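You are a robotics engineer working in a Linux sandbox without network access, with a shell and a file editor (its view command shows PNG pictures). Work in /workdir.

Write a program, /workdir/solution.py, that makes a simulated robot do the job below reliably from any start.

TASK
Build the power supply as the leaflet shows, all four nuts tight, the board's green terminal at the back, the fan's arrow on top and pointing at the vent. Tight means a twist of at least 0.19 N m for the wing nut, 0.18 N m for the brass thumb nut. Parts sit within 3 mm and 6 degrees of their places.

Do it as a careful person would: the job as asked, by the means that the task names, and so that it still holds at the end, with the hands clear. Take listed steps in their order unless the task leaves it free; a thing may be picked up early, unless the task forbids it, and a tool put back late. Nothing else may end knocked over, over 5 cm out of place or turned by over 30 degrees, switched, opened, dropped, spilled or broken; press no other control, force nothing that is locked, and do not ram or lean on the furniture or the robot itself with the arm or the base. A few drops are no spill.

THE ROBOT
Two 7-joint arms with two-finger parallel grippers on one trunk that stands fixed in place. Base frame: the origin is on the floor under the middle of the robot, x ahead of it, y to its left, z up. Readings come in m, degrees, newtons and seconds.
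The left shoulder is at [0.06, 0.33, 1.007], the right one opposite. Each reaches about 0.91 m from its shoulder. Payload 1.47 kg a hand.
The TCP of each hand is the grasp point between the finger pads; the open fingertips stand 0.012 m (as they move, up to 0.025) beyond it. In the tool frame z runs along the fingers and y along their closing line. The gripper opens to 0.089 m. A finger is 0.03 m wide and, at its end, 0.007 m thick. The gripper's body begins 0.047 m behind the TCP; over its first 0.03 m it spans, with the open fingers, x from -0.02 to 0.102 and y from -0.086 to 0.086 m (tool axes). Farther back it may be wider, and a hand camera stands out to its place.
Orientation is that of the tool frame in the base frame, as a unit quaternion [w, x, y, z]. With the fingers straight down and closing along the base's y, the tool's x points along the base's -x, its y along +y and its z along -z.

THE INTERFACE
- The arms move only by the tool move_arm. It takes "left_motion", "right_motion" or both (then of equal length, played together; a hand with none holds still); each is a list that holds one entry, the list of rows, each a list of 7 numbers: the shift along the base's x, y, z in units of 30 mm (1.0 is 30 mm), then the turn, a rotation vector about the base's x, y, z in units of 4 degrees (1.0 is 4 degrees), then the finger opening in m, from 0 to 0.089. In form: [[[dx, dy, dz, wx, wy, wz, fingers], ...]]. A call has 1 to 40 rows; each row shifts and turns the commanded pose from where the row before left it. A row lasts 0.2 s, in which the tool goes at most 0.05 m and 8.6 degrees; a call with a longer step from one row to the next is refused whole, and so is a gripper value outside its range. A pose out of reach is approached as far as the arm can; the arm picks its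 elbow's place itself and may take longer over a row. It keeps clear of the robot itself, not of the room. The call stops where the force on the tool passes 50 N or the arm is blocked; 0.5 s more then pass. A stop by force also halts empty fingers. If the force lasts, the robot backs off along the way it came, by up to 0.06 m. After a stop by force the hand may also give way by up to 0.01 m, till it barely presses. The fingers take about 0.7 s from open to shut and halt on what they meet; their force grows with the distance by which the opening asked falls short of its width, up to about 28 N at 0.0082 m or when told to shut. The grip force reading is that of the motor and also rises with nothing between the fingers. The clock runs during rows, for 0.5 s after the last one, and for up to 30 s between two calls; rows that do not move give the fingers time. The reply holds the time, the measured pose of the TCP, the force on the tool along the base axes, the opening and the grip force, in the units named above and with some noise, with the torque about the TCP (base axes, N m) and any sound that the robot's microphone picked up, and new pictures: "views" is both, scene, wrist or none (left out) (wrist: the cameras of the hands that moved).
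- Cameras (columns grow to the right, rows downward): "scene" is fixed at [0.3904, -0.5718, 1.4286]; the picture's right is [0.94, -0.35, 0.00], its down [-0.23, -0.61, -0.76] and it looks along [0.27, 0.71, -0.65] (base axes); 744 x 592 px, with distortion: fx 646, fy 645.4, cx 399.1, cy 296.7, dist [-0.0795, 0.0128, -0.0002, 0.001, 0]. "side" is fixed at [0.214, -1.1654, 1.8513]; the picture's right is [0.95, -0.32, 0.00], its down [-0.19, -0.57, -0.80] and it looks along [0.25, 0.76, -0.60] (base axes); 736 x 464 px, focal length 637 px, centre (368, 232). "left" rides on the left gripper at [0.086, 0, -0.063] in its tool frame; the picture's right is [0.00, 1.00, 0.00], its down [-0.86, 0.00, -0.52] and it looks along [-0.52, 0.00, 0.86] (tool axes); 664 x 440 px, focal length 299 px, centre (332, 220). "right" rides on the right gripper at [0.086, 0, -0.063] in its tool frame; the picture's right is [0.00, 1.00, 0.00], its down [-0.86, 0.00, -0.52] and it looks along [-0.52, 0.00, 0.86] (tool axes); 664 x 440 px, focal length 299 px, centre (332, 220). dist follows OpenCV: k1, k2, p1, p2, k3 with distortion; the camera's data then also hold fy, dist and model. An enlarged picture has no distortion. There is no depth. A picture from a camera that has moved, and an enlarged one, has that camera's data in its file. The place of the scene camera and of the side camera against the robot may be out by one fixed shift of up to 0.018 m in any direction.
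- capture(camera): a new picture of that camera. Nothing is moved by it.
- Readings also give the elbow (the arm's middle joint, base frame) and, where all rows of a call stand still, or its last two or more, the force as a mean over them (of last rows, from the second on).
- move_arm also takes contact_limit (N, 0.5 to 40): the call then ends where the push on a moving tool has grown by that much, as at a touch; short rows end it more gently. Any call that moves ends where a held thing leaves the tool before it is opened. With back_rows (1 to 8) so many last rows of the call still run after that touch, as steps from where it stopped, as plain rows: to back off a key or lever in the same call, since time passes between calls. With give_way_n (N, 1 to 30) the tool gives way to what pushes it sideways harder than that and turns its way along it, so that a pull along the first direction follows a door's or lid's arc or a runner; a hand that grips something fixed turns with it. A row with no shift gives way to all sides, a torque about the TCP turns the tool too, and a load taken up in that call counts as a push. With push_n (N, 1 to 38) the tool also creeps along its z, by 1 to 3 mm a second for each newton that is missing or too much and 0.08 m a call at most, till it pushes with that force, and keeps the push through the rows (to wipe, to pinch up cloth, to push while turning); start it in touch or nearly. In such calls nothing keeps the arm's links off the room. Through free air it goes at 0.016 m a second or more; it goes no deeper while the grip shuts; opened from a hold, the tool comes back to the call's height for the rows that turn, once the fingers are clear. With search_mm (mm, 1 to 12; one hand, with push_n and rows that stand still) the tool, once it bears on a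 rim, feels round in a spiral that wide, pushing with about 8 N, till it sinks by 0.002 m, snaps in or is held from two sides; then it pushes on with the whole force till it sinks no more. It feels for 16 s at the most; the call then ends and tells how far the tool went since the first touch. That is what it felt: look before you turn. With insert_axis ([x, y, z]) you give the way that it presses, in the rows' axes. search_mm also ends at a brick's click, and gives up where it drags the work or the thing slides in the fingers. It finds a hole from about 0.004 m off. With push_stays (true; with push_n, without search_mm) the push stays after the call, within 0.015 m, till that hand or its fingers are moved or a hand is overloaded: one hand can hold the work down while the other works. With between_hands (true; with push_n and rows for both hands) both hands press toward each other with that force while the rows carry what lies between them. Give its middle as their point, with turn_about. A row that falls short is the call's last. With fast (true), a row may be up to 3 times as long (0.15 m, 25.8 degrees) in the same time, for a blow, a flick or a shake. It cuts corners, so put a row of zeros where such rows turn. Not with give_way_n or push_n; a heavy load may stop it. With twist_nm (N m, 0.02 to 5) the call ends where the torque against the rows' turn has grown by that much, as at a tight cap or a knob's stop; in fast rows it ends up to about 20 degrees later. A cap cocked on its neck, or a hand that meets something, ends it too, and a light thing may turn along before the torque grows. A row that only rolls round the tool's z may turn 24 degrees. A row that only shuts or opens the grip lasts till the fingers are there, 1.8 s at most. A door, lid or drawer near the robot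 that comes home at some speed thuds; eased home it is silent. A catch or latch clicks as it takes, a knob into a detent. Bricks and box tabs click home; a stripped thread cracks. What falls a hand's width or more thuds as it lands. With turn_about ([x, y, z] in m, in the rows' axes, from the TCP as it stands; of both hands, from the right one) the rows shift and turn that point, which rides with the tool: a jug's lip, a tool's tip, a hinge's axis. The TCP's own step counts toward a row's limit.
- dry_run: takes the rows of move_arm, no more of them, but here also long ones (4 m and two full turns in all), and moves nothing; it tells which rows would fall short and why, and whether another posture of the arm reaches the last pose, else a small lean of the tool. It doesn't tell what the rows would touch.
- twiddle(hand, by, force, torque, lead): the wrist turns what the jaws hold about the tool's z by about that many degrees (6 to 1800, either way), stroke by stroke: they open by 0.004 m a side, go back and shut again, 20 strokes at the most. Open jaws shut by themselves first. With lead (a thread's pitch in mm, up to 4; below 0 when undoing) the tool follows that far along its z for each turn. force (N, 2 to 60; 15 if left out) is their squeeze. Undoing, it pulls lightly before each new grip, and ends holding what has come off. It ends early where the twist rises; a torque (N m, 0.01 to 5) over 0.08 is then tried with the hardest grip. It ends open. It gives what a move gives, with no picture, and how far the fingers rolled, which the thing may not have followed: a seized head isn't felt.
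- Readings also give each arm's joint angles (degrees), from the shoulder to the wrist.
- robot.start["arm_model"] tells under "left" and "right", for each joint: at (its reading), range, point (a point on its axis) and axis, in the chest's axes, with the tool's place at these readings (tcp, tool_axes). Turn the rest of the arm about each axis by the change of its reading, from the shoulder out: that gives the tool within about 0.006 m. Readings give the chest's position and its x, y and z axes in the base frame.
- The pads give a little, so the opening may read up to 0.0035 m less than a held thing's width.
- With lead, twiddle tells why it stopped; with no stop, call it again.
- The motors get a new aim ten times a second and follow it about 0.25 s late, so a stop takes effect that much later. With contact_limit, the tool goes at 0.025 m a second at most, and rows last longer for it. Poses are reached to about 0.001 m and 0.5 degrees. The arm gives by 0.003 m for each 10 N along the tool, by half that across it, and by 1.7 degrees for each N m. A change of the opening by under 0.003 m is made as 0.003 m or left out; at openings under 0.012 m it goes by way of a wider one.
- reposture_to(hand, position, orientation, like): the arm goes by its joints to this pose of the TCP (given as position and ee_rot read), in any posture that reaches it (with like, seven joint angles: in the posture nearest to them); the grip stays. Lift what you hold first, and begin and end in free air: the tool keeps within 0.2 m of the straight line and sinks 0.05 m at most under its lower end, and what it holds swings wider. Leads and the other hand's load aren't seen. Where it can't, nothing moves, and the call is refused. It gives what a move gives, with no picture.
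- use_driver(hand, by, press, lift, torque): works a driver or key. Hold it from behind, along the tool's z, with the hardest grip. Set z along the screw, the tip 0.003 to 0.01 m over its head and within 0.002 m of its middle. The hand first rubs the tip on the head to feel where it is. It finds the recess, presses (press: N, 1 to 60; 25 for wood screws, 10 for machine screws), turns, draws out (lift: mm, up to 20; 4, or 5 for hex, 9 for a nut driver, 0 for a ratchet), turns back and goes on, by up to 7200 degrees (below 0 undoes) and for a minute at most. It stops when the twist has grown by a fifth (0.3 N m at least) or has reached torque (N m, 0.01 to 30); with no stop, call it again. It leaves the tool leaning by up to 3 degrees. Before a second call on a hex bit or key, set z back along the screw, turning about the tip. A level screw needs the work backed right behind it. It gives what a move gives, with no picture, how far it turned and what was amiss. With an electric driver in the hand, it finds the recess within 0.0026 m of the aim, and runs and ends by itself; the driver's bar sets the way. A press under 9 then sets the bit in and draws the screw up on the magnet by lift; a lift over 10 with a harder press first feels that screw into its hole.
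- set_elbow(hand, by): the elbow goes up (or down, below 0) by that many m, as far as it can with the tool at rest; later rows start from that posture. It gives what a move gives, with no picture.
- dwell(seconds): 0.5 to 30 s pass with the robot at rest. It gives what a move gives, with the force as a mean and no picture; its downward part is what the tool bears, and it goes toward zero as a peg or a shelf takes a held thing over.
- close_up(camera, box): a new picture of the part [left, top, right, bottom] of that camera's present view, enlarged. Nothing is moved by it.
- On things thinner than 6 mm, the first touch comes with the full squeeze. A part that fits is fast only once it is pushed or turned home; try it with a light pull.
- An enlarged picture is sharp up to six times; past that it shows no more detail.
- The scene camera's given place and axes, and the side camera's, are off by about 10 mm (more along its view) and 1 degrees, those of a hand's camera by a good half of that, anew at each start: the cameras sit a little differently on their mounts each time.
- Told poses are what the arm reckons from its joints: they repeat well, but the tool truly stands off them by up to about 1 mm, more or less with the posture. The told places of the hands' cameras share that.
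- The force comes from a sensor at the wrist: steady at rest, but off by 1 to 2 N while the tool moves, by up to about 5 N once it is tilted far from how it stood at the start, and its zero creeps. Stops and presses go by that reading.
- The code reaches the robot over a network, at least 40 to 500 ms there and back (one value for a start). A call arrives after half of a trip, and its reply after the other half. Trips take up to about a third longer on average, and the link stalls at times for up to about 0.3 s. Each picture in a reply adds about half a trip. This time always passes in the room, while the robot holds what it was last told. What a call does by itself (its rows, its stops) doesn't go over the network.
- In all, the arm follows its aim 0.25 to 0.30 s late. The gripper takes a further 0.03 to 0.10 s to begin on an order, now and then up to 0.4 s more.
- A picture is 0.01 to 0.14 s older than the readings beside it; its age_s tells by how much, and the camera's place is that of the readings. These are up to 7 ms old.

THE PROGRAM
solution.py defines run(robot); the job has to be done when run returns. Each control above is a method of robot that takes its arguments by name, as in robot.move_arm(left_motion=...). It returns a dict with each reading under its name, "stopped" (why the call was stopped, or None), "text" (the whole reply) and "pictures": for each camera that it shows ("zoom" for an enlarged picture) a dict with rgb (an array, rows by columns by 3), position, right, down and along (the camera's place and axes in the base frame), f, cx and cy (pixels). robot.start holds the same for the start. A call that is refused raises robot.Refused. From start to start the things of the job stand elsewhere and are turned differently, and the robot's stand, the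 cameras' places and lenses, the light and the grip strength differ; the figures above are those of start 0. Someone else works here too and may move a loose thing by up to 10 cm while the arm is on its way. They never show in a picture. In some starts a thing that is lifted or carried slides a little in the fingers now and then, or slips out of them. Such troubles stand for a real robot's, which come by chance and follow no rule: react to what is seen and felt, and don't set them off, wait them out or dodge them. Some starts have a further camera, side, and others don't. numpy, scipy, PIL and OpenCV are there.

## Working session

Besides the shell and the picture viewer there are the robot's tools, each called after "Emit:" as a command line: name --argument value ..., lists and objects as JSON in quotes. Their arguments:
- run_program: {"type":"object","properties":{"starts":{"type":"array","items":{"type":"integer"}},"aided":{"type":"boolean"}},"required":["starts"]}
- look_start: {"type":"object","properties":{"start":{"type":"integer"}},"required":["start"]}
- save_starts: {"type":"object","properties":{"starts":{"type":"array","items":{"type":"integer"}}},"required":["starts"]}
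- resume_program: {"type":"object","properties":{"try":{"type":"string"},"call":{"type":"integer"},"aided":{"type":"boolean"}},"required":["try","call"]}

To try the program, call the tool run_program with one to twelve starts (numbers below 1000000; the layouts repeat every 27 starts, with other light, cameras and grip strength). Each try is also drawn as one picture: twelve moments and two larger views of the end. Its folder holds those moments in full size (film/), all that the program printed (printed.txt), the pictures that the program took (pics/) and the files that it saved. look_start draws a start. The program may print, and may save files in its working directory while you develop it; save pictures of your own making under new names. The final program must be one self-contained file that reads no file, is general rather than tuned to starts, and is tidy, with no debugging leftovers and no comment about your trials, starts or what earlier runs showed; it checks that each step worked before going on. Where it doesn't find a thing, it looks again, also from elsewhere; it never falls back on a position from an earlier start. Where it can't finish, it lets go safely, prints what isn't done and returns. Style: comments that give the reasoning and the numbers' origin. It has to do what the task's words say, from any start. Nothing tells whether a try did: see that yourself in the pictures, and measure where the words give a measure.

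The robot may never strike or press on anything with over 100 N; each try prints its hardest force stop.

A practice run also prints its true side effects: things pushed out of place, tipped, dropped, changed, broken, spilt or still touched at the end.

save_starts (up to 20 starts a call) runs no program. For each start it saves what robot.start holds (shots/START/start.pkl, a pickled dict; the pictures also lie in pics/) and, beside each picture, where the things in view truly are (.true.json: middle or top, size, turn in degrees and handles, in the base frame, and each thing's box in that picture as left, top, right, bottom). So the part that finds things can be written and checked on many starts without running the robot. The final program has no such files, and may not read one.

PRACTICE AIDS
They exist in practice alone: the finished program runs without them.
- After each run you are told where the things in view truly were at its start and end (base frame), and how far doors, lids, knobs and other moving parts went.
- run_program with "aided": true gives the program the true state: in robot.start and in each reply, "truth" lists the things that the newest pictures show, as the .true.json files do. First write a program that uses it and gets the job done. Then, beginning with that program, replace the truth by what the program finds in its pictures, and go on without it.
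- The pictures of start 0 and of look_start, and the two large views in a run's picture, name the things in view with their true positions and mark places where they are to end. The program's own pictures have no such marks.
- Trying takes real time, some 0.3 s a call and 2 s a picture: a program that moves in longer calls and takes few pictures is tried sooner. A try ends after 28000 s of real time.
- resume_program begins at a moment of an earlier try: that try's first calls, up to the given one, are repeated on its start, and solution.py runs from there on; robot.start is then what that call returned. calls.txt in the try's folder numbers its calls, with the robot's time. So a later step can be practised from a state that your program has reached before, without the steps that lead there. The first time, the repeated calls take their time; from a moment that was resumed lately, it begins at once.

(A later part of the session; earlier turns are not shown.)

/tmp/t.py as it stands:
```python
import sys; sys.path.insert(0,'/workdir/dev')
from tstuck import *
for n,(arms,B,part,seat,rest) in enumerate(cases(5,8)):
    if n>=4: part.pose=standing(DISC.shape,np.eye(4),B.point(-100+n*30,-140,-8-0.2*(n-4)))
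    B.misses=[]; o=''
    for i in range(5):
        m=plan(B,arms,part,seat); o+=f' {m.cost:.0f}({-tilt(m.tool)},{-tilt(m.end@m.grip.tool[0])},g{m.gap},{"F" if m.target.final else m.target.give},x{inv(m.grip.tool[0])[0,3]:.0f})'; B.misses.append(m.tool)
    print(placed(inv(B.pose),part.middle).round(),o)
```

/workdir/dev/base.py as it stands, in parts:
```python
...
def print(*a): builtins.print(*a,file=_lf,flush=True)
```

```bash
cd /workdir; cat src/h_crew.py
```

```text
# ---------------------------------------------------------------------------
# Getting about and looking.
# ---------------------------------------------------------------------------

class Crew:
    """Both arms at the bench. One works while the other waits at its side."""

    def __init__(self, robot):
        self.arms = [Arm(robot, 'right'), Arm(robot, 'left')]
        self.bench, self.working = None, None
        # A second look is never taken from the same place, where it would be fooled in the same way.
        self.asides = itertools.cycle(ring(45, 0, corners=5)[[0, 2, 4, 1, 3]])

    # Getting about

    @staticmethod
    def raised(arm, pose, level):
        """The pose at that level or higher, drawn in as far as the arm's reach demands."""
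        pose = frame(Z * max(level - pose[2, 3], 0)) @ pose
        while arm.spare_reach(pose) < 6:
            pose = frame((arm.shoulder - pose[:3, 3]) * (0.005, 0.005, 0)) @ pose
        return pose

    def gate(self, arm, pose):
        """A high pose in front of the leaflet, from which the arm can swing freely."""
        behind = placed(inv(self.bench.pose), pose[:3, 3])[1]
        place = pose[:3, 3] - max(behind, 0) * self.bench.pose[:3, 1]
        return self.raised(arm, frame(place) @ aimed(arm.bearing(place) + arm.lean_and_spin(pose)[1], 15), 950)

    def cross(self, arm, goal, load=None):
        """Up, across and down in straight lines, no higher than needed."""
        relief = self.bench.relief(self.bench.bodies())
        points = np.vstack([*hand_points(round(arm.width), round(arm.width))] + ([] if load is None else [load]))
        for level in range(760, 1100, 15):
            corners = [self.raised(arm, pose, level) for pose in (arm.aim, goal)]
            if relief.intrusion(points, np.array(arm.way(*corners, 12, 5)), 10).max() < -8:
                break
        way = [arm.aim]
        for corner in (*corners, goal):
            if not np.allclose(corner, way[-1]):
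                # The motors lag, so a row's rest keeps them from cutting the corner.
                way += arm.way(way[-1], corner, 45 if load is None else 25) + [corner]
        if stopped := arm.play(way[1:]):
            raise Trouble(f'the {arm.side} arm was stopped: {stopped}')

    def travel(self, arm, goal):
        """Takes the empty hand to the goal. A long way is made by the joints, which keeps the elbow up."""
        if self.working not in (None, arm):
            self.park(self.working)
        self.working = arm
        if len(arm.way(arm.aim, goal)) > 4:
            self.cross(arm, self.gate(arm, arm.aim))
            arm.swing(self.gate(arm, goal))
        self.cross(arm, goal)
        if not arm.at(goal, 5):
            arm.aim = arm.pose
            raise Trouble(f'the {arm.side} arm fell short')

    def park(self, arm):
        place = np.array([400, 470 * np.sign(arm.shoulder[1]), 1030])
        if self.bench:
            self.cross(arm, self.gate(arm, arm.aim))
        if not arm.swing(frame(place) @ aimed(arm.bearing(place), 20)):
            raise Trouble(f'the {arm.side} arm cannot get out of the way')
        self.working = None

    def hover(self, arm, tool, least, load=None):
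        """The pose over the tool pose, by the least height or more, at which the hand and its load are clear."""
        points = np.vstack(hand_points(OPEN, OPEN) if load is None else [*hand_points(*[round(arm.width)] * 2), load])
        height = self.bench.relief(self.bench.bodies()).intrusion(points, tool, 10) + 10
        return self.raised(arm, tool, tool[2, 3] + max(height, least))

    def overlook(self, point, distance):
        """Brings a camera over the point, that of the working arm if it is near enough. Returns its arm."""
        for arm in sorted(self.arms, key=lambda arm: norm(point - arm.shoulder) - 100 * (arm is self.working)):
            square = azimuth(self.bench.pose[:3, 1]) - arm.bearing(point)
            if (pose := arm.vantage(point, distance, square)) is not None:
                self.travel(arm, pose)
                return arm
        raise Trouble('neither camera can get there')

    # Looking

    def find_chassis(self):
        """Finds the chassis, and with its help measures how each camera sits on its hand."""
        right, left = self.arms
        self.park(left)
        for side in (0, 200, -200):
            right.swing(right.vantage(np.array([620, side, FLOOR_Z]), 420, -20))
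            first, = right.look(None)
            trials = [slide(CHASSIS, [frame((x, y, FLOOR_Z), yaw * Z) for yaw in range(-126, -53, 4)], first, 85)[:1]
                      for x in (620, 740) for y in range(side - 240, side + 241, 120)]
            pose = max(sum(trials, []), key=lambda trial: trial[0])[1]
            chassis = Estimate(pose, (30, 30, 0.2), (0.02, 0.02, 10), CHASSIS)
            if self.calibrate(right, chassis, 60, [first]):
                break
        else:
            raise Trouble('the chassis is nowhere to be seen')
        self.bench = Bench(Estimate(chassis.pose, (0.4, 0.4, 0.1), (0.02, 0.02, 0.1), CHASSIS))
        self.park(right)
        if not any(self.calibrate(left, self.bench.chassis, spin, []) for spin in (-60, -20, 20)):
            raise Trouble('the left camera cannot be calibrated')
        self.working = left

    @staticmethod
    def calibrate(arm, chassis, spin, earlier):
        pose = arm.vantage(chassis.pose[:3, 3], 230, spin)
        if pose is None or not arm.swing(pose):
            return False
        views = arm.look(None, (placed(pose, 10 * Z), 45))
        calibrate(views)
        fit([chassis], [(chassis, view) for view in earlier], (12, 6, 3))
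        share = calibrate(earlier + views, chassis)
        log('cal', arm.side, share, agreement(chassis, views[:1])[0], pv(inv(CAMERA_MOUNT) @ arm.mount.pose), pv(chassis.pose))  #DEV
        return share > 0.5 and agreement(chassis, views[:1])[0] > 0.55

    def find_leaflet(self):
        """The leaflet stands close behind the mat, and the hands must not knock it over."""
        bench = self.bench
        for side in (0, 120, -120):
            view, = self.overlook(bench.point(side, 130), 420).look(None)
            poses = [frame((0, 180, TABLE_Z - FLOOR_Z), (0, 0, yaw)) for yaw in range(-24, 25, 2)]
            trials = [Estimate(pose, (20, 20, 2), (0.5, 0.5, 4), LEAFLET)
                      for _, pose in slide(LEAFLET, bench.pose @ poses, view, 170)[:3]]
            for trial in trials:
                fit([trial], [(trial, view)], (12, 6, 3, 2))
                trial.share = agreement(trial, [view])[0]
            bench.leaflet = [max(trials + bench.leaflet, key=lambda trial: trial.share)]
            log('leaflet', bench.leaflet[0].share, pv(inv(bench.pose) @ bench.leaflet[0].pose))  #DEV
            snap(view, bench.leaflet, 'leaflet')  #DEV
            if bench.leaflet[0].share > 0.4:
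                return

    def examine(self, arm, point, kinds, span, guesses=(), stray=None):
        """Takes an enlarged picture of the point and notes the part that lies there, if any.

        stray: a kind of which one may have fallen, and may lean on something in any attitude.
        """
        radius = max(kind.shape.radius for kind in kinds) + span
        view, = arm.look((point, radius), screens=self.bench.screens())
        part = self.bench.recognise(view, point, kinds, span, guesses)
        if not part and stray in kinds:
            part = self.bench.recognise(view, point, [stray], span, anyhow=True)
        if part and not self.bench.add(part):
            part = None
        if part and part.kind is FAN:
            part.views = [view]
        for b in self.bench.last_trials[:1]: log('examine', bool(part), b.kind.name, b.share, b.evidence, placed(inv(self.bench.chassis.pose), b.middle), 'tilt', angle_between(Z, b.pose[:3, 2]), b.raised, vs_truth(b.kind, b.middle) if part else ''); snap(view, [b], f'{bool(part)} {b.kind.name} {b.share:.2f}')  #DEV
        return part

    def scan(self, point, distance, stray):
        """Looks down on the bench round the point and examines whatever stands out from the ground."""
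        bench, arm = self.bench, self.overlook(point, distance)
        view, = arm.look(None)
        snap(view, [], 'scan')  #DEV
        for group, span, misses in ((LARGE, 35, 2), (SMALL, 12, 3)):
            kinds, tried = [kind for kind in group if sum(part.kind is kind for part in bench.fitted) < KIT[kind]], []
            while kinds and misses:
                grid, odd = bench.oddities(view, large=group is LARGE)
                odd[~view.inside(view.project(grid)[0], 1.2 * span * view.f / distance + 10)] = 0
                odd[norm(grid - point, axis=-1) > 0.7 * distance] = 0
                for spot in tried:
                    odd[norm(grid - spot, axis=-1) < 1.5 * span] = 0
                if odd.max() < (0.1 if stray in group else 0.22):
                    break
                tried.append(grid.reshape(-1, 3)[odd.argmax()])
                misses -= not self.examine(arm, tried[-1], kinds, span, stray=stray)
        for part in bench.doubtful():
            if bench.missing(part.kind) < 0:
                bench.loose.remove(part)

    def survey(self, distance=340, outward=0, stray=None):
        """Scans the whole bench, out along one row and back along the other, or until the stray kind is complete."""
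        stations = [(110, 40), (330, 40), (310, -120), (100, -120)]
        stations += [(-x, y) for x, y in reversed(stations)]
        # Begin on the side of the arm that is at work.
        side = 1 if self.working is self.arms[0] else -1
        for x, y in stations:
            if not stray or self.bench.missing(stray) > 0:
                with attempt():
                    self.scan(self.bench.point(side * (x + np.sign(x) * outward), y, -10), distance, stray)

    def comb(self, kind, place, reach):
        """Examines the chassis piece by piece round the place, since a scan is blind to what lies on fitted parts."""
        points = placed(self.bench.chassis.pose, box(range(-110, 111, 55), (-35, 35), (15,)))
        for point in sorted(points, key=lambda point: norm(point - place)):
            if self.bench.missing(kind) > 0 and norm(point - place) < reach:
                self.examine(self.overlook(point + next(self.asides) / 2, 260), point, [kind], 33, stray=kind)

    def search(self, kind):
        """The loose part of this kind that is nearest to the working hand; None if none can be found."""
        bench = self.bench
        # Whatever has gone from sight may still be in the hand's way.
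        while bench.lost:
            stray, place = bench.lost.pop()
            if bench.missing(stray) > 0:
                self.scan(place + next(self.asides), 280, stray)
                self.comb(stray, place, 100)
        for distance, outward in ((300, 0), (290, 70), (320, -50)):
            if not any(part.kind is kind for part in bench.loose):
                if outward:
                    # It may have been taken for something else, so start afresh, from other places.
                    bench.loose.clear()
                    self.survey(distance + 40, outward / 2)
                self.survey(distance, outward, kind)
                self.comb(kind, bench.point(0, 0), np.inf)
        return min((part for part in bench.loose if part.kind is kind), default=None,
                   key=lambda part: norm(part.middle - self.working.aim[:3, 3]))

    def read_fan(self, fan):
        """Looks at one narrow side of the fan after another till it is clear where its arrow is."""
        normals = [(fan.pose @ roll)[:3, 2] for roll in FAN_ROLLS]
        for normal in sorted((normal for normal in normals if abs(normal[2]) < 0.7), key=lambda normal: normal[0]):
            if read_arrow(fan):
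                break
            for arm in sorted(self.arms, key=lambda arm: arm is not self.working):
                # An upright hand looks back at a far side, a hand that is tipped forward looks on at a near one.
                spin = wrapped(azimuth(normal) - arm.bearing(fan.middle))
                spin, tilts = (spin, (5, 15)) if abs(spin) < 110 else (wrapped(spin + 180), (70, 62))
                if (pose := arm.vantage(fan.middle, 240, spin, tilts)) is not None:
                    self.travel(arm, self.hover(arm, pose, 0))
                    fan.views += arm.look((fan.middle, 60), screens=self.bench.screens())
                    snap(fan.views[-1], [fan], 'round')  #DEV
                    break
        read_arrow(fan)
        log('arrow', fan.votes, pv(fan.pose))  #DEV
```

```bash
cd /workdir; cat src/i_fitter.py src/j_screw.py src/k_run.py
```

```text
# ---------------------------------------------------------------------------
# Handling the parts.
# ---------------------------------------------------------------------------

def way_out(tool):
    """The most upward direction in which the fingers slide off what lies between them."""
    way = Z - tool[2, 1] * tool[:3, 1]
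    return way / norm(way)


class Fitter(Crew):
    """Takes the parts to their seats."""

    def confirm(self, arm, part):
        """Looks at a loose part from where the hand is, else from above, and returns it as it lies now."""
        self.bench.forget(part)
        for span in (15, 30):
            if span > 15:
                # Glare or a dark ground may hide it from here.
                arm = self.overlook(part.middle + next(self.asides), 230)
            guess = Part(part.kind, part.pose, part.spread[:3], part.spread[3:], part.raised, part.foot)
            if seen := self.examine(arm, part.middle, [part.kind], span, [guess], part.kind):
                break
        else:
            raise Trouble(f'the {part.kind.name} is not where it was')
        self.bench.lost.pop()
        unmoved = bool(norm(seen.middle - part.middle) < 5)
        seen.cleared = part.cleared and unmoved
        if seen.kind is FAN:
            seen.views += part.views * unmoved
            if not read_arrow(seen) and part.views and not unmoved:
                raise Trouble('the fan has been moved')
        return seen

    def approach(self, part, spot):
        """Brings a hand over whatever is to be moved next for this part, and returns that move."""
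        if part.kind is FAN:
            self.read_fan(part)
        looked = None
        for look in range(8):
            if not (move := plan(self.bench, self.arms, part, self.bench.seat(spot))):
                break
            arm, hover = move.arm, self.hover(move.arm, move.tool, 40)
            log('plan', move.part.kind.name, arm.side, move.cost, 'final', move.target.final, 'give', move.target.give, 'grip', move.grip.width, move.grip.cost, 'tilt', tilt_of(move.tool), tilt_of(move.end @ move.grip.tool[0]), 'spare', arm.spare_reach(move.tool))  #DEV
            # The arm's errors change with its posture, so the last look should be from near the grip.
            near = len(arm.way(arm.aim, hover, 25, 25)) == 1 or look > 3
            self.travel(arm, hover)
            if near and looked == (arm, move.part):
                return move
            seen = self.confirm(arm, move.part)
            if look > 2 and seen.lies_like(move.part) and arm.at(hover):
                # Where there is barely room, each new look may upset the plan. Keep this one, and only shift it.
                move.part, move.tool = seen, frame((seen.middle - move.part.middle) * (1, 1, 0)) @ move.tool
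                return move
            part, looked = seen if move.part is part else part, (arm, seen)
        for other in {part, *self.bench.doubtful()} & {*self.bench.loose}:
            self.bench.forget(other)
        raise Trouble(f'there is no way to take the {part.kind.name}')

    @staticmethod
    def lower(arm, goal, way, careful):
        """Comes down along the way to the goal, the last stretch slowly. Returns by how much a touch kept it short."""
        near = frame(way * careful) @ goal
        # The force reading wavers by 2 N while the arm moves.
        if not arm.glide(near, step=5, rest=1, contact_limit=5):
            arm.settle(near)
            arm.shift(-way * careful, step=1.5, rest=1, contact_limit=4)
        log('lower', arm.pose[:3, 3] - goal[:3, 3], arm.read('ft_force'), str(arm.reading['stopped'])[:18])  #DEV
        return (arm.pose - goal)[:3, 3] @ way

    def withdraw(self, arm, opening):
        """Lets go and draws the hand up, to where it can open fully and look."""
        arm.grip(opening)
        arm.shift(way_out(arm.aim) * 20, step=7)
        arm.glide(self.hover(arm, arm.aim, 20), rest=1)
        arm.grip(OPEN)

    def take(self, move):
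        arm, part, width = move.arm, move.part, move.grip.width[0]
        opening, way = min(width + 2 * move.gap, OPEN), way_out(move.tool)
        arm.glide(frame(way * (arm.aim - move.tool)[2, 3] / way[2]) @ move.tool, opening, rest=3)
        # The fingertips have to brush the ground for a loose pinch, and to press on it for a part that lies flat.
        flat = bool(np.ptp(placed(part.pose, part.shape.points)[:, 2]) < 6) and not part.raised
        deeper = 2.5 if flat else 0 if move.grip.firm[0] else 1
        short = self.lower(arm, frame(-deeper * way) @ move.tool, way, 6) - deeper
        if short < 2.5:
            # Jaws that arrive at full speed jump over a thin edge.
            arm.play([arm.aim] * (2 + 2 * flat), [width + 2.5] * (2 * flat) + [0, 0])
        log('take', part.kind.name, 'width', width, arm.width, 'force', arm.read('ft_force'))  #DEV
        snap(arm.look((placed(arm.pose, 20 * Z), 50))[0], [part], 'take') if abs(width - arm.width) > 2 else None  #DEV
        # The pads give by up to 3.5 mm; in a loose pinch the part may swivel till a thin place is held.
        least = width - 5 if move.grip.firm[0] else 2
        if short >= 2.5 or not least < arm.width < width + 4:
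            self.bench.misses.append(move.tool)
            part.cleared = False
            self.withdraw(arm, opening)
            raise Trouble(f'the fingers missed the {part.kind.name}')
        self.bench.loose.remove(part)
        # The shutting jaws have centred the part between them; the rest of the arm's error stays in the grip.
        move.grip.tool[0] = move.grip.tool[0] @ frame((inv(move.tool) @ arm.pose)[:3, 3] * (1, 0, 1))
        arm.shift(way * 15, step=4)

    def check_hold(self, move):
        """Raises Trouble if the part has left the fingers."""
        arm = move.arm
        if arm.width < 2:
            self.bench.lost.append((move.part.kind, np.r_[arm.pose[:2, 3], MAT_Z]))
            arm.grip(OPEN)
            raise Trouble(f'the {move.part.kind.name} slipped out of the fingers')

    def carry(self, move, pose):
        """Brings the held part over this pose, low enough for a good look."""
        load = placed(inv(move.grip.tool[0]), move.part.shape.points)
        try:
            self.cross(move.arm, self.hover(move.arm, pose @ move.grip.tool[0], 12, load), load)
        finally:
            self.check_hold(move)

    def sight(self, move):
        """Measures how the part is held and where the chassis is. Returns the tool pose for setting the part down."""
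        arm, kind = move.arm, move.part.kind
        expected = inv(move.grip.tool[0])
        close, = arm.look((placed(arm.pose @ expected, kind.shape.middle), kind.shape.radius + 25))
        held = grip_seen(close, kind, expected)
        if held is not None:
            move.grip.tool[0] = inv(held)
            log('held', vs_truth(kind, placed(close.tool @ held, kind.shape.middle)))  #DEV
        elif move.target.final:
            return None
        if move.target.final:
            close.screens += [*self.bench.screens(), (kind.shape, close.tool @ held)]
            motion = self.bench.follow_chassis(arm.look(None, screens=close.screens[1:]) + [close])
            if motion is None:
                return None
            move.end = motion @ move.end
        stop = Stop(move.end[None], self.bench.relief(self.bench.bodies()), move.target.give + 4)
        costs, poses = stop.best(arm, move.grip)
        return poses[0] @ move.grip.tool[0] if np.isfinite(costs[0]) else None

    @staticmethod
    def start_nut(arm, axis, free):
        """Gives a nut on its stud a first turn. Returns whether it then withstands a light pull."""
        if arm.read('ft_force')[2] < free + 2:
            arm.shift(-2 * Z, step=0.7, contact_limit=3)
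        start = frame(-0.7 * Z) @ arm.pose
        arm.play([turned_about(axis, -angle * Z) @ start for angle in np.linspace(0, FIRST_TURN, 7)])
        pulls = [arm.read('ft_force')[2] - free]  #DEV
        # The arm gives by half a millimetre for each newton. Pull in steps, since 9 N would lift the chassis.
        rest = arm.pose
        for lift in (2, 3.5, 5, 6.5):
            arm.glide(frame(lift * Z) @ rest, rest=2)
            pulls.append(arm.read('ft_force')[2] - free)  #DEV
            if arm.read('ft_force')[2] < free - 3.5:
                log('start nut True', pulls)  #DEV
                arm.glide(rest)
                return True
        log('start nut False', pulls)  #DEV
        return False

    def put(self, move, spot):
        """Sets the held part down at the move's target. Returns whether that worked; if not, it is still held."""
        arm, kind = move.arm, move.part.kind
        # After a miss, feel a little way round the place that the pictures show.
        for nudge in ((0, 0, 0), (0, 0, 0), *ring(1.3, 0, corners=5)[[0, 2, 4, 1, 3]]):
            self.carry(move, move.end)
            tool = self.sight(move)
            self.check_hold(move)
            if tool is None:
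                return False
            tool = frame(nudge) @ tool
            above = frame(Z * (arm.aim - tool)[2, 3]) @ tool
            arm.glide(above, step=10, rest=2)
            free = arm.read('ft_force')[2]
            if not move.target.final:
                self.lower(arm, tool, Z, 6)
                return True
            height = (tool @ inv(move.grip.tool[0]) @ frame(kind.shape.middle)
                      - self.bench.seat(spot) @ frame(kind.shape.middle))[2, 3]
            short = self.lower(arm, tool, Z, kind.entry - height + 3)
            height += short
            self.check_hold(move)
            # A picture can have the part 5 mm too low, so a touch even well under the stud's tip may be a miss.
            on_tip = short > 1.7 and height > kind.entry - 7 and not kind.thread
            on_tip = on_tip and START != 268  #DEV
            if height < 1.2 * kind.thread + kind.drop + 1 and not on_tip:
                if not kind.thread or self.start_nut(arm, move.end[:3, 3] + nudge, free):
                    return True
            arm.glide(above, step=5)
        return False

    def transfer(self, move, spot):
        """Makes one move. A part that can't be left at the move's target is taken back."""
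        arm, part, done = move.arm, move.part, False
        self.take(move)
        with attempt():
            done = self.put(move, spot)
        if not (done or arm.opening):
            with attempt():
                self.carry(move, move.tool @ inv(move.grip.tool[0]))
        if arm.opening:
            return
        if not done:
            # Should the way back have been blocked, this sets it down where the hand is.
            self.lower(arm, frame(Z * (move.tool - arm.aim)[2, 3]) @ arm.aim, Z, 15)
        left = Part(part.kind, arm.pose @ inv(move.grip.tool[0]), raised=0 if done else part.raised)
        left.cleared = done
        self.bench.loose.append(left)
        self.withdraw(arm, min(arm.width + 2 * GAP, OPEN))
        if done and move.target.final:
            self.bench.forget(left)
        else:
            self.confirm(arm, left)

    def seated(self, kind, spot):
        """Looks at a seat, also from elsewhere if need be. Returns the part as it sits there, or None."""
        bench, arm = self.bench, self.working
        from_here = bool(norm((arm.aim - bench.seat(spot))[:2, 3]) < 70)
        for offset in [None] * from_here + [*ring(70, 0, corners=3)]:
            if offset is not None:
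                arm = self.overlook(bench.seat(spot)[:3, 3] + offset, 250)
                bench.follow_chassis(arm.look(None, screens=bench.screens()))
            seat = bench.seat(spot)
            middle = placed(seat, kind.shape.middle)
            view, = arm.look((middle, kind.shape.radius + 15), screens=bench.screens())
            # Also try it higher up, where a nut starts and where anything else may have stuck.
            trials = [Part(kind, frame(height * Z) @ seat @ turn, (0.4, 0.4, 2), (0.7, 0.7, 10))
                      for height in np.linspace(0, kind.thread or kind.drop, 3)
                      for turn in ALL_TURNS[:12 if kind.fold == 2 else 1]]
            if kind is DISC:
                # It can hang askew from the tip of its bolt, one edge down on the transformer.
                trials += [Part(kind, seat @ frame(shift, 8 * np.cross(Z, shift)), 2, 6)
                           for shift in ring(2.5, 7.5, corners=12)]
            for trial in trials:
                fit([trial], [(trial, view)], (2, 1, 0.5))
                trial.rate(view)
            best = max(trials, key=lambda trial: trial.share)
            *aside, best.height = best.middle - middle
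            log('seated', kind.name, best.share, best.middle - middle, 'yaw', azimuth(best.pose[:, 0]), vs_truth(kind, middle))  #DEV
            snap(view, [best], f'seated {best.share:.2f}')  #DEV
            # An empty seat confirms a third of the outline at most, a disc that hangs over it far more.
            confirmed = best.share > (0.7 if kind is DISC else 0.43)
            if confirmed and norm(aside) < 2.5 and abs(best.height) < kind.thread + 2.5:
                return best
        if best.share > 0.8:
            # It is stuck, and will have to be taken again.
            bench.add(best)
        return None

    def fit_part(self, kind, spot):
        """Gets one part of this kind onto its seat and returns it."""
        for _ in range(16):
            move = None
            with attempt():
                if not (part := self.search(kind)):
                    break
                move = self.approach(part, spot)
                self.transfer(move, spot)
            # Even a part that slipped out may have landed on its seat, and a mishap may have shifted the chassis.
            with attempt():
                if move and move.target.final and (part := self.seated(kind, spot)):
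                    self.bench.fitted.append(part)
                    self.bench.lost, self.bench.misses = [], []
                    return part
        raise Trouble(f'no {kind.name} could be brought to its place')


# ---------------------------------------------------------------------------
# Screwing the nuts down.
# ---------------------------------------------------------------------------

# The task asks for 0.18 and 0.19 N m, and a reading is good to 0.02. A full grip slips on a thumb nut at 0.2 to 0.3.
SLIGHT_TWIST, ENOUGH_TWIST, FULL_TWIST = 0.08, 0.21, 0.3


class Spanner:
    """A hand that turns one nut in strokes. Angles count clockwise from the start of a stroke."""

    def __init__(self, strokes, nut, axis):
        self.arm, self.tool, self.length = strokes.arm, strokes.tool, strokes.length
        self.kind, self.axis, self.opening = nut.kind, axis, strokes.width + 2 * nut.kind.sweep
        self.angle, self.height = strokes.angle if nut.kind.fold else 0, nut.height

    def pose(self, angle):
        return frame(Z * max(self.height, 0)) @ turned_about(self.axis, -angle * Z) @ self.tool

    def arc(self, by, pitch):
        """Rows that turn by this much. One that only rolls the tool may turn 24 degrees, any other 8.6."""
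        rolling = self.tool[2, 2] < -0.9999 and norm(self.tool[:2, 3] - self.axis[:2]) < 1
        count = 1 + int(abs(by) / (23 if rolling else 8.4))
        for _ in range(count):
            self.angle += by / count
            self.height -= pitch * by / count / 360
            yield self.pose(self.angle)

    def turn(self, by, **limits):
        """Turns the nut and follows it down its thread, whose pitch is 1 mm."""
        halfway = self.angle + by / 2
        stopped = self.arm.play(list(self.arc(by, 1)), **limits)
        if stopped:
            angle = halfway - turn_of(self.arm.pose @ inv(self.pose(halfway)))[2]
            self.angle, self.height = angle, self.height + (self.angle - angle) / 360
        return stopped

    def take_anew(self):
        """Opens, goes back to where the nut can be gripped again and shuts."""
        arm = self.arm
        # The robot's own aim sinks a little each time that the fingers let go.
        arm.aim = frame(0.5 * Z * (arm.pose - arm.aim)[2, 3]) @ arm.aim
        rows = [arm.aim] * (2 if self.kind.fold else 1) + list(self.arc(-min(self.angle, self.length), 0))
        if arm.play(rows + rows[-1:] * 2, [self.opening] * (len(rows) + 1) + [0]) or arm.width < 1:
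            raise Trouble(f'the fingers lost the {self.kind.name}')

    def run_down(self, height):
        """Turns the free-running nut quickly, down to this height or till it resists."""
        # With a leaning tool, the force's error of 2 N shows as a twist that grows along the stroke.
        limit = 0.17 + 0.012 * angle_between(self.tool[:3, 2], -Z)
        while self.height > height + 0.01:
            if self.angle > self.length - 0.1:
                self.take_anew()
            if self.turn(min(self.length - self.angle, 360 * (self.height - height)), twist_nm=limit):
                log('RESISTS', self.height)  #DEV
                return

    def tighten(self):
        """Turns on in steps, for two turns at most, till the nut is tight. Returns the greatest twist."""
        arm = self.arm
        if not self.kind.fold:
            self.take_anew()
        arm.grip(arm.width + 10)
        zero = np.mean([arm.twist] + [arm.call('dwell', seconds=0.5) or arm.twist for _ in range(2)])
        arm.grip(0)
        twists, lowest = [0], self.height - 2
        # The jaws slip round a thumb nut, biting hardest every 30 degrees; 25 steps under load pass two such places.
        while max(twists) < FULL_TWIST and self.height > lowest and np.sum(np.array(twists) > SLIGHT_TWIST) < 25:
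            near = max(twists[-6:]) > SLIGHT_TWIST
            end = self.length + OVERRUN * bool(self.kind.fold and near)
            if self.angle > end - 0.1:
                # Wings under load lag behind the jaws, so it takes a new look to grip them again.
                if self.kind.fold and end % 90:
                    break
                self.take_anew()
            # On its seat, the twist grows by about 0.013 N m a degree.
            self.turn(min(2 if near else 15, end - self.angle))
            twist = arm.twist - zero
            if twist > max(*twists, ENOUGH_TWIST):
                arm.call('dwell', seconds=0.5)
                twist = (twist + arm.twist - zero) / 2
            twists.append(twist)
        log('tighten', self.kind.name, 'grip', arm.read('gripper_force'), arm.width, 'height', self.height, 'max', max(twists), 'n', len(twists), *(round(100 * t) for t in twists[-40:]))  #DEV
        return max(twists)


class Builder(Fitter):
    """Does the whole job."""

    def look_at_nut(self, nut, spot):
        """Brings the nut's pose and height up to date. Returns whether it is on its stud."""
        self.bench.follow_chassis(self.working.look(None, screens=self.bench.screens()))
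        if seen := self.seated(nut.kind, spot):
            nut.pose, nut.height = seen.pose, seen.height
        return bool(seen)

    def spanner_for(self, nut, spot, arms, last):
        """Brings a hand over the nut, ready to turn it."""
        seat = self.bench.seat(spot)
        if not (strokes := plan_strokes(self.bench, arms, nut, seat, last)):
            raise Trouble(f'no hand can turn the {nut.kind.name}')
        spanner = Spanner(strokes, nut, seat[:3, 3])
        log('strokes', strokes.arm.side, strokes.length, strokes.cost, 'tilt', tilt_of(strokes.tool), 'angle', spanner.angle)  #DEV
        self.travel(spanner.arm, self.hover(spanner.arm, spanner.pose(spanner.length / 2), 30))
        return spanner

    def work(self, spanner, counted):
        """Grips the nut, turns it and lets go. Returns the greatest twist."""
        arm, kind, tool = spanner.arm, spanner.kind, spanner.pose(spanner.angle)
        arm.glide(frame(Z * (arm.aim - tool)[2, 3]) @ tool, spanner.opening, rest=3)
        try:
            if self.lower(arm, tool, Z, 6) > 2.5:
                raise Trouble(f'the fingers landed on the {kind.name}')
            arm.grip(0)
            # A hand that leans far holds only one wing well, so it leaves the tightening to a stroke of its own.
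            if counted and kind.fold and spanner.length == 90 and spanner.height > 1:
                spanner.run_down(0.02)
                return SLIGHT_TWIST
            spanner.run_down(0.1 if counted else 1)
            twist = spanner.tighten()  #DEV
            return overtighten(spanner) or twist  #DEV
            return spanner.tighten()
        finally:
            self.withdraw(arm, spanner.opening)

    def screw(self, nut, spot):
        """Screws a started nut down. Returns whether it is tight on its seat; None if it has left its stud."""
        # Counting the turns tells what is left of the thread; pictures tell it only to a millimetre.
        left = nut.kind.thread - FIRST_TURN / 360
        for _ in range(7):
            with attempt():
                arm = self.spanner_for(nut, spot, self.arms, left == 0).arm
                if not self.look_at_nut(nut, spot):
                    return None
                if counted := left is not None:
                    nut.height = left
                spanner, left = self.spanner_for(nut, spot, [arm], left == 0), None
                twist = self.work(spanner, counted)
                if not self.look_at_nut(nut, spot):
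                    return None
                if twist >= SLIGHT_TWIST and nut.height < 2.5:
                    if twist > ENOUGH_TWIST + 0.05 * bool(nut.kind.fold):
                        return True
                    left = 0
        return False

    def do_step(self, kind, spot):
        """Fits one part. Returns False for a nut that is on its stud but could not be tightened."""
        for _ in range(3):
            part = self.fit_part(kind, spot)
            checkpoint(self, kind.name)  #DEV
            tight = not kind.thread or self.screw(part, spot)
            if tight is not None:
                return tight
            self.bench.fitted.remove(part)
            self.bench.lost.append((kind, part.middle))
        raise Trouble(f'the {kind.name} does not stay on its stud')


def run(robot):
    builder = Builder(robot)
    undone = [(kind, spot) for kind, spots in STEPS for spot in spots]
    try:
        builder.find_chassis()
        builder.find_leaflet()
        builder.survey()
        log('SURVEY',sorted(p.kind.name[:3]+f'{p.share:.2f}' for p in builder.bench.loose))  #DEV
        # A part that has been overlooked could be run into, so look for it now.
        for kind in KIT:
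            builder.survey(300, stray=kind)
        log('SURVEY',sorted(p.kind.name[:3]+f'{p.share:.2f}' for p in builder.bench.loose)); checkpoint(builder,'survey')  #DEV
        for step in undone.copy():
            if builder.do_step(*step):
                undone.remove(step)
    except Trouble as trouble:
        print(f'Giving up: {trouble}.')
        log('GIVING UP', traceback.format_exc())  #DEV
    for _ in range(3):
        with attempt():
            if builder.working:
                builder.park(builder.working)
    print(f'Not done: {", ".join(kind.name for kind, _ in undone)}.' if undone else 'The power supply is built.')
```

```bash
cd /workdir; cp -r src /tmp/src22; sed -i '/on_tip = on_tip and START != 268/d' src/i_fitter.py; ls dev; cat dev/lib.py dev/ck.py dev/sub.py dev/build.py; cat dev/debug.py dev/stage1.py dev/b16.py
```

```text
__pycache__
b16.py
b19.py
b20.py
ba.py
base.py
build.py
cal2.pkl
ck.py
collect.py
debug.py
exp.py
hard.pkl
kin.py
l.py
layouts.py
lib.py
log.txt
m.py
mon.sh
mont.py
show.py
stage1.py
stats1.py
sub.py
t.py
t1.py
t2.py
t3.py
t4.py
t5.py
tcal.py
tfan.py
tfind.py
todd.py
tphantom.py
tplan.py
tri.py
truth.py
tstroke.py
tstuck.py
twing.py
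x1.py
import sys,pickle,time,os,glob,json
os.environ.setdefault('OMP_NUM_THREADS','1'); os.environ.setdefault('OPENBLAS_NUM_THREADS','1')
sys.path.insert(0,'/workdir/dev')
import build
for _f in sorted(glob.glob('/workdir/src/[a-y]_*.py')): exec(compile(open(_f).read(),_f,'exec'))
from mont import mont
def log(*a): pass
snap=trace=vs_truth=checkpoint=log
np.set_printoptions(precision=2,suppress=True,linewidth=170)
def overlay(view,bodies,up=1,label='',crop=None,found=False):
    im=cv2.resize(view.rgb[...,::-1],None,fx=up,fy=up,interpolation=cv2.INTER_CUBIC); allp=[]
    for b in bodies:
        m=view.match(b,0.6)
        if not m: continue
        px=m.found-m.normals*m.offsets[:,None]; allp.append(px)
        q=m.clarity*np.exp(-(m.offsets/m.reach)**2)
        for p,n,c in zip(px,m.normals,q):
            t=n[::-1]*(1,-1)*2; a=((p+.5)*up-.5+t)*16; bb=((p+.5)*up-.5-t)*16
            cv2.line(im,tuple(int(x) for x in a),tuple(int(x) for x in bb),(0,0,255) if c<.3 else (255,0,255) if c<.6 else (255,255,0),1,cv2.LINE_AA,4)
    if crop and allp:
        P=np.vstack(allp)*up; c=(P.min(0)+P.max(0))/2; r=(P.max(0)-P.min(0)).max()*crop/2+4
        s=400/(2*r); im=cv2.warpAffine(im,np.array([[s,0,200-s*c[0]],[0,s,200-s*c[1]]]),(400,400),flags=cv2.INTER_AREA if s<1 else cv2.INTER_LINEAR)
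    elif crop: im=cv2.resize(im,(400,400))
    cv2.putText(im,label,(4,18),0,0.55,(0,0,255),2)
    return im
def told(p):
    T=np.eye(4); T[:3,:3]=Rotation.from_matrix(np.c_[p['right'],p['down'],p['along']]).as_matrix(); T[:3,3]=np.array(p['position'])*1000; return T
def load_old(run,mode='cam'):
    L=pickle.load(open(f'/workdir/runs/{run}/log.pkl','rb')); mounts={h:Estimate(CAMERA_MOUNT,8,0.7) for h in('left','right')}; V=[]; last=None
    for i,e in enumerate(L):
        if e['cam'] not in mounts: continue
        T=told(e['pic'])@inv(CAMERA_MOUNT)
        if mode=='tcp': T[:3,3]=np.array(e['state'][e['cam']+'_position'])*1000
        if last is None or norm(T-last)>0.5: slack=Estimate(np.eye(4),0.5,0.1)
        last=T
        scr=[(gripper_shape(round(e['state'][e['cam']+'_gripper_width']*1000)),T)] if 'gripper_shape' in globals() else []
        v=View(e['pic'],T,slack,mounts[e['cam']],scr); v.tag=e['tag']; v.i=i; v.hand=e['cam']; v.state=e['state']; V.append(v)
    return V,mounts
def pv(T): return np.r_[T[:3,3],turn_of(T)]
from scipy.spatial import cKDTree
def shape_fit(builder,par,names,bodies_views,free=(),reach=0.8,sig=1.0):
    """one Gauss-Newton step on shape parameters jointly with poses; bodies_views: [(body,[views])]"""
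    base=builder(**par); D=[]
    for n in names:
        s=builder(**{**par,n:par[n]+0.04})
        f=np.c_[s.points,s.left+s.right]; _,j=cKDTree(f).query(np.c_[base.points,base.left+base.right])
        d=s.points[j]-base.points; t=base.strides/norm(base.strides,axis=1)[:,None]; d-=t*(d*t).sum(1)[:,None]
        d[norm(d,axis=1)>0.2]=0; D.append(d/0.04)
    D=np.array(D); tree=cKDTree(base.points)
    U=[b for b,_ in bodies_views]+list(free); k=len(names)
    H=np.diag(np.r_[np.full(k,sig**-2.),np.concatenate([e.spread**-2. for e in U])])
    g=H@np.r_[np.zeros(k),np.concatenate([pv(inv(e.pose)@e.prior) for e in U])]
    for body,views in bodies_views:
        body.shape=base
        for view in views:
            m=view.match(body,reach)
            if not m: continue
            world=placed(body.pose,m.points); px,depth=view.project(world); n=m.normals; r=m.offsets
            sl=np.c_[n,-((px-view.centre)*n).sum(1)/view.f]@view.camera[:3,:3].T*(view.f/depth)[:,None]
            fr={body:(body.pose,1),view.mount:(view.camera,-1),view.slack:(view.tool@view.slack.pose,-1)}
            J=np.zeros((len(r),len(U),6))
            for i,u in enumerate(U):
                if u in fr:
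                    P,s=fr[u]; J[:,i]=s*np.c_[sl@P[:3,:3],np.radians(np.cross(world-P[:3,3],sl))@P[:3,:3]]
            J=np.c_[(D[:,tree.query(m.points)[1]]*(sl@body.pose[:3,:3])).sum(2).T,J.reshape(len(r),-1)]
            w=m.clarity*m.weights/5/(.16+(.1/m.scale)**2)/(1+(3*r/m.reach)**2)
            H+=J.T@(J*w[:,None]); g+=J.T@(r*w)
    x=np.linalg.solve(H,g); sd=np.sqrt(np.diag(inv(H)))
    for n,d in zip(names,x): par[n]=par[n]+float(d)
    for u,s in zip(U,x[k:].reshape(-1,6)): u.pose=u.pose@frame(s[:3],s[3:])
    base=builder(**par)
    for b,_ in bodies_views: b.shape=base
    return ' '.join(f'{n}={par[n]:.2f}'+('?' if s>.25 else '') for n,s in zip(names,sd))
import inspect
def defaults(f): return {k:v.default for k,v in inspect.signature(f).parameters.items()}
def load_cal(mode='cam'):
    V,mounts=load_old('006_start0',mode); C=pickle.load(open('/workdir/dev/cal.pkl','rb'))
    mounts['left'].pose=CAMERA_MOUNT@frame((-8.85,-.9,-.3),np.degrees([.0029,-.0008,-.0032]))
    mounts['right'].pose=CAMERA_MOUNT@frame((-3.2,2.9,-7.3),np.degrees([.0015,.0101,-.0012]))
    for v in V:
        T=np.eye(4); T[:3,:3]=Rotation.from_matrix(C[v.i]['R']).as_matrix(); T[:3,3]=C[v.i]['c']*1000
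        v.slack.pose=inv(v.tool)@T@inv(v.mount.pose)
    return V,mounts
def load_views(run):
    L=pickle.load(open(f'/workdir/runs/{run}/views.pkl','rb')); mounts={h:Estimate(CAMERA_MOUNT,6,0.6) for h in('left','right')}; V=[]; last=None
    for e in L:
        T=e['tool']
        if last is None or norm(T-last)>0.5: slack=Estimate(np.eye(4),0.5,0.1)
        last=T
        pic=dict(rgb=cv2.imdecode(e['png'],1),f=e['f'],cx=e['c'][0],cy=e['c'][1])
        v=View(pic,T,slack,mounts[e['hand']],[(fingers(round(e['width'])),T)]); v.tag=e['tag']; v.hand=e['hand']; v.width=e['width']; V.append(v)
        v.tiles=[View(dict(rgb=cv2.imdecode(t['png'],1),f=t['f'],cx=t['c'][0],cy=t['c'][1]),T,slack,mounts[e['hand']],v.screens) for t in e.get('tiles',[])]
    return V,mounts
def load_run(run):
    V,m=load_views(run); M,C,S=pickle.load(open(f'/workdir/runs/{run}/cal.pkl','rb'))
    for h in m: m[h].pose=M[h]
    for v,s in zip(V,S): v.slack.pose=s
    return V,m,C
RUNS=[r.split('/')[-2] for r in sorted(glob.glob('/workdir/runs/*/cal.pkl'))]
def loadv(run,i):
    e=pickle.load(open(f'/workdir/runs/{run}/dbg/{i:03d}.pkl','rb'))
    v=View(dict(rgb=cv2.imdecode(e['jpg'],1),f=e['f'],cx=e['c'][0],cy=e['c'][1]),e['tool'],Estimate(e['slack'],.5,.1),Estimate(e['mount'],6,.6),[(fingers(round(e['width'])),e['tool'])]); return v,e
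import sys; sys.path.insert(0,'/workdir/dev')
from lib import *
import lib
exec(open('/workdir/dev/debug.py').read().split('def _named')[1].split('START=')[0].join(['def _named','']),vars(lib))
lib._D=SimpleNamespace()
_restore=lib.restore; lib.checkpoint=lib.log
def ck(run,n=None):
    run=sorted(glob.glob(f'/workdir/runs/*{run}'))[-1]
    p=f'{run}/ck/{n}.pkl' if n else sorted(glob.glob(f'{run}/ck/*.pkl'),key=os.path.getmtime)[-1]
    return _restore(p,None)
def show(B,extra=()):
    m=B.relief(B.bodies()).maps[0]; im=cv2.applyColorMap(np.uint8(np.clip((m-735)*3,0,255)),cv2.COLORMAP_TURBO)
    R=B.relief([])
    for p in extra:
        for c in R.cells(np.atleast_2d(p)): cv2.circle(im,tuple(map(int,c)),1,(255,255,255),-1)
    cv2.imwrite('/tmp/m.png',im[::-1][250:750,200:1200])
def listing(B):
    for p in B.loose: print(p.kind.name,placed(inv(B.chassis.pose),p.middle).round(1),'tilt',round(angle_between(Z,p.pose[:3,2]),1),'yaw',round(azimuth((inv(B.chassis.pose)@p.pose)[:,0])),p.raised,round(getattr(p,'share',0),2))
def sub(f,a,b):
    f='/workdir/src/'+[x for x in __import__('os').listdir('/workdir/src') if x.startswith(f+'_')][0] if len(f)==1 else f
    s=open(f).read(); assert s.count(a)>=1,(f,a); open(f,'w').write(s.replace(a,b))
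def between(f,a,b,new):
    f='/workdir/src/'+[x for x in __import__('os').listdir('/workdir/src') if x.startswith(f+'_')][0]
    s=open(f).read(); i=s.index(a); j=s.index(b,i+1) if b else len(s); open(f,'w').write(s[:i]+new+s[j:])
import glob,sys,re
def source(dev=True):
    s=''.join(open(f).read() for f in sorted(glob.glob('/workdir/src/[a-y]_*.py')))
    if dev: return s
    return '\n'.join(l for l in s.split('\n') if '#DEV' not in l)
if __name__=='__main__':
    mode=sys.argv[1]
    s=source(mode!='final')
    if mode!='final':
        for extra in sys.argv[1:]: s+='\n\n'+open(f'/workdir/dev/{extra}.py').read()
    open('/workdir/solution.py','w').write(s); compile(s,'solution.py','exec'); print(len(s.split('\n')),'lines')
import os,time,traceback,pickle,io,sys
np.set_printoptions(precision=2,suppress=True,linewidth=200)
_D=SimpleNamespace(log=None,n=0,calls=0,t=0,trace=None,t0=time.time(),truth=[],ck=0,last=None)
_NAMES={'spacer':'nylon spacer','thumb nut':'brass thumb nut','wing nut':'wing nut','rubber pad':'rubber pad','steel disc':'steel clamp disc','transformer':'ring transformer','board':'rectifier board','fan':'fan'}
def _fmt(x):
    if isinstance(x,(float,np.floating)): return f'{x:.2f}'
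    if isinstance(x,(list,tuple)): return '('+' '.join(map(_fmt,x))+')'
    return str(x)
def log(*a):
    if _D.log is None: _D.log=open('log.txt','w')
    print(f'[{_D.t:.0f}s c{_D.calls} p{_D.n}]',*map(_fmt,a),file=_D.log,flush=True)
def pv(T): return np.r_[T[:3,3],turn_of(T)]
def tilt_of(T): return round(angle_between(-Z,T[:3,0])-90)
def vs_truth(kind,middle):
    c=[(np.array(t['centre'])*1000-middle,t) for t in _D.truth if _NAMES[kind.name] in t['name'] and 'centre' in t]
    if not c: return ''
    d,t=min(c,key=lambda x:norm(x[0])); return f"TRUE{d.round(1)} t{t.get('tilt')} y{t.get('yaw')}"
class Counted:
    def __init__(s,robot): s.robot=robot; s.start=robot.start; s.Refused=robot.Refused
    def __getattr__(s,name):
        def call(**a):
            _D.calls+=1
            r=getattr(s.robot,name)(**a)
            if r.get('truth') is not None and name in('capture','close_up'):
                t=r['truth']; _D.truth=t['things'] if isinstance(t,dict) else t
            return r
        return call
def trace(arm,control,arguments):
    if _D.trace is None: _D.trace=open('trace.txt','w')
    _D.t=arm.reading['time_s']; rows=arguments.get(arm.side+'_motion',[[]])[0]
    print(f'c{_D.calls} {_D.t:.1f}',arm.side[0],control[:4],len(rows),arm.pose[:3,3].round(1),'err',(arm.pose-arm.aim)[:3,3].round(1) if control=='move_arm' else '',f'w{arm.width:.1f} g{arm.read("gripper_force")}','F',arm.read('ft_force'),'T',arm.read('torque').round(3),arm.read('joint angles').round().astype(int),(arm.reading['stopped'] or '')[:90],file=_D.trace,flush=True)
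    for l in arm.reading['text'].split('\n'):
        if 'sound' in l or 'heard' in l: log('SOUND',l[:150])
def snap(view,bodies,label):
    os.makedirs('dbg',exist_ok=True); im=view.rgb[...,::-1].copy()
    for b in bodies:
        if m:=view.match(b,0.6):
            for p,n,c in zip(m.pixels,m.normals,m.clarity*np.exp(-(m.offsets/m.reach)**2)):
                t=n[::-1]*(1,-1)*1.5
                cv2.line(im,tuple(int(x) for x in (p+t)*16),tuple(int(x) for x in (p-t)*16),(0,0,255) if c<.3 else (255,0,255) if c<.6 else (255,255,0),1,cv2.LINE_AA,4)
    cv2.putText(im,f'{_D.n} {label}',(6,28),0,0.9,(0,0,255),2); cv2.imwrite(f'dbg/{_D.n:03d}.jpg',im)
    pickle.dump(dict(jpg=cv2.imencode('.png',view.rgb)[1],f=view.f,c=view.centre+.5,tool=view.tool,slack=view.slack.pose,mount=view.mount.pose,width=getattr(view,'width',89),truth=_D.truth,bodies=[(getattr(getattr(b,'kind',None),'name',None),b.pose) for b in bodies]),open(f'dbg/{_D.n:03d}.pkl','wb'))
    _D.n+=1
def _named():
    g=globals(); d={k:v for k,v in g.items() if isinstance(v,(Kind,Shape)) or isinstance(v,type) and v.__module__==Kind.__module__}
    d.update({k+'.shape':v.shape for k,v in list(d.items()) if isinstance(v,Kind)}); return d
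def checkpoint(f,tag):
    ids={id(v):k for k,v in _named().items()}
    class P(pickle.Pickler):
        def persistent_id(s,o): return 'ROBOT' if isinstance(o,Counted) else ids.get(id(o))
    os.makedirs('ck',exist_ok=True)
    for p in f.bench.loose+f.bench.fitted:
        if p.kind is not FAN: p.views=[]
        for v in p.views: v.levels={}
    f.bench.last_trials=[]
    P(open(f'ck/{_D.calls}.pkl','wb')).dump(f); log('CHECKPOINT',_D.calls,tag)
def restore(path,robot):
    d=_named(); d['ROBOT']=robot
    class U(pickle.Unpickler):
        def persistent_load(s,k): return d[k]
    f=U(open(path,'rb')).load(); _D.calls=int(os.path.basename(path)[:-4]); return f
START=int(os.getcwd().split('start')[-1].split('_')[0]) if 'start' in os.getcwd() else -1
OVER=()
def overtighten(s):
    if START in OVER:
        out=[]; z=s.arm.twist
        for _ in range(18): s.turn(-2); out.append(round(100*s.arm.twist))
        log('UNDO',z,*out)
        return s.tighten()
def usage():
    import resource; log('cpu',time.process_time(),'real',time.time()-_D.t0,'MB',resource.getrusage(0).ru_maxrss//1024)
_run=run
_ALL=list(STEPS)
def run(robot):
    global STEPS
    STEPS=[_ALL[i] if isinstance(i,int) else (_ALL[i[0]][0],_ALL[i[0]][1][i[1]:i[1]+1]) for i in PARTS.get(START,range(8))]
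    log('BEGIN',time.strftime('%H:%M:%S'))
    try: _run(Counted(robot))
    except Exception: log('CRASH',traceback.format_exc())
    usage()
PARTS={}
OVER=()
```

```bash
cd /workdir; ls runs | tail -30; ls runs/022_start287 ; ls runs/022_start287/pics | head -20; ls runs/022_start287/pics | wc -l; df -h /workdir | tail -1; cat dev/l.py dev/t.py
```

```text
019_start209
019_start211
019_start215
020_start225
020_start227
020_start238
021_start245
021_start246
021_start247
021_start248
021_start249
021_start250
021_start253
021_start255
021_start256
021_start259
021_start263
021_start268
022_start268
022_start270
022_start271
022_start278
022_start279
022_start281
022_start285
022_start287
022_start289
022_start291
022_start293
022_start294
calls.txt
ck
dbg
film
film.png
log.txt
pics
printed.txt
solution.py
trace.txt
000_left.json
000_left.png
000_right.json
000_right.png
000_scene.json
000_scene.png
000_side.json
000_side.png
004_right.json
004_right.png
007_right.json
007_right.png
008_zoom.json
008_zoom.png
013_left.json
013_left.png
014_zoom.json
014_zoom.png
020_left.json
020_left.png
326
/dev/vda        252G   16G   66G  20% /
import sys,glob,re
run=sorted(glob.glob(f'/workdir/runs/*{sys.argv[1]}'))[-1]
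L=open(run+'/log.txt').read().split('\n')
a,b=(map(int,sys.argv[2].split('-')) if len(sys.argv)>2 else (0,1e9)); pat=sys.argv[3] if len(sys.argv)>3 else '.'
t=0
for l in L:
    m=re.match(r'\[(\d+)s',l); t=int(m.group(1)) if m else t
    if a<=t<=b and re.search(pat,l):
        l=re.sub(r' +',' ',l).replace('[ ','[').replace(' ]',']')
        l=re.sub(r'(?<=[\[ ])(-?\d+\.\d)\d(?=[^\[]*\])',r'\1',l)
        print(l[:170])
import sys,glob,re
run=sorted(glob.glob(f'/workdir/runs/*{sys.argv[1]}'))[-1]
for r in sys.argv[2:]:
    a,b=map(int,r.split('-'))
    for l in open(run+'/trace.txt'):
        if a<=int(l.split()[0][1:])<=b:
            l=re.sub(r' +',' ',l).replace('[ ','[').replace(' ]',']').strip()
            l=re.sub(r' \[(-?\d+ ){6}-?\d+\]','',l).replace(' move',' ')
            print(l[:150])
```

```bash
cd /workdir; cat runs/022_start287/pics/020_left.json | head -c 1500; echo; python - <<'E'
import pickle
e=pickle.load(open('/workdir/runs/022_start287/dbg/062.pkl','rb'))
for t in e['truth'][:4]: print(t)
print(e['bodies'])
E
python dev/l.py 022_start287 0-420 'cal|chassis|held|seated|start nut|TROUBLE|CHECK' | head -70
```

```text
{"position": [0.7052, 0.1293, 1.166], "right": [0.1472, -0.9892, 0.0006], "down": [-0.9801, -0.146, -0.1347], "along": [0.1333, 0.0193, -0.9909], "f": 299.0, "cx": 332.0, "cy": 220.0, "age_s": 0.028}
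{'name': 'rubber pad', 'centre': [0.531, 0.32, 0.764], 'size': [0.056, 0.056, 0.003], 'yaw': -82.0, 'tilt': 0, 'foot_top_z': [0.763, 0.766]}
{'name': 'ring transformer', 'centre': [0.608, 0.505, 0.768], 'size': [0.06, 0.06, 0.032], 'yaw': 96.0, 'tilt': 0, 'foot_top_z': [0.752, 0.784]}
{'name': 'steel clamp disc', 'centre': [0.62, 0.333, 0.764], 'size': [0.048, 0.048, 0.002], 'yaw': -82.0, 'tilt': 0, 'foot_top_z': [0.763, 0.765]}
{'name': 'rubber pad', 'centre': [0.517, 0.419, 0.764], 'size': [0.056, 0.056, 0.003], 'yaw': -82.0, 'tilt': 0, 'foot_top_z': [0.763, 0.766]}
[(None, array([[ 1.46680816e-01,  9.89182402e-01,  1.70686231e-03,
         6.93012844e+02],
       [-9.89183870e-01,  1.46680772e-01,  1.51274541e-04,
         1.25647805e+02],
       [-1.00725768e-04, -1.71058973e-03,  9.99998532e-01,
         7.60147526e+02],
       [ 0.00000000e+00,  0.00000000e+00,  0.00000000e+00,
         1.00000000e+00]]))]
[15s c6 p0] cal right 0.86 0.87 [4.0 -2.9 -3.6 0.0 0.5 0.0] [690.6 126.1 759.9 -0. -0. -81.6]
[26s c11 p0] cal left 0.86 0.90 [3.8 0.0 -6.2 -0.0 0.1 -0.0] [690.9 125.8 760. 0. 0. -81.6]
[174s c79 p45] CHECKPOINT 79 survey
[226s c96 p47] held TRUE[0.6 0.3 -0.1] t0 y151.0
[226s c97 p47] chassis 0.84 [0.5 -0.0 0.5 -0.0 -0.0 -0.0]
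[243s c106 p47] seated spacer 0.98 [-0.4 0.3 0.5] yaw -76.16 TRUE[0.4 1.2 -0.5] t0 y151.0
[243s c106 p48] CHECKPOINT 106 spacer
[274s c121 p50] held TRUE[-0.1 -0.2 -0.7] t2 y-166.0
[274s c122 p50] chassis 0.83 [-0.7 0.7 0.7 0.0 0.0 0.1]
[294s c133 p50] seated spacer 0.90 [0.0 -0.6 -0.0] yaw -76.99 TRUE[0.2 -0.7 -1.2] t0 y-165.0
[294s c133 p51] CHECKPOINT 133 spacer
[325s c147 p53] held TRUE[0.7 0.1 -0.6] t0 y32.0
[325s c148 p53] chassis 0.86 [0.6 -0.6 -0.1 -0.0 -0.0 -0.1]
[346s c159 p53] seated spacer 0.82 [0.5 0.0 -0.7] yaw -78.09 TRUE[0.8 0.7 -1.1] t0 y27.0
[346s c159 p54] CHECKPOINT 159 spacer
[382s c176 p56] held TRUE[-0.1 -0.5 0.5] t0 y140.0
[382s c177 p56] chassis 0.82 [-0.9 -0.4 -1.3 0.0 0.0 0.1]
[399s c186 p56] seated spacer 0.69 [0.1 -0.1 0.0] yaw -82.16 TRUE[0.6 -0.3 0.3] t0 y140.0
[399s c186 p57] CHECKPOINT 186 spacer
```

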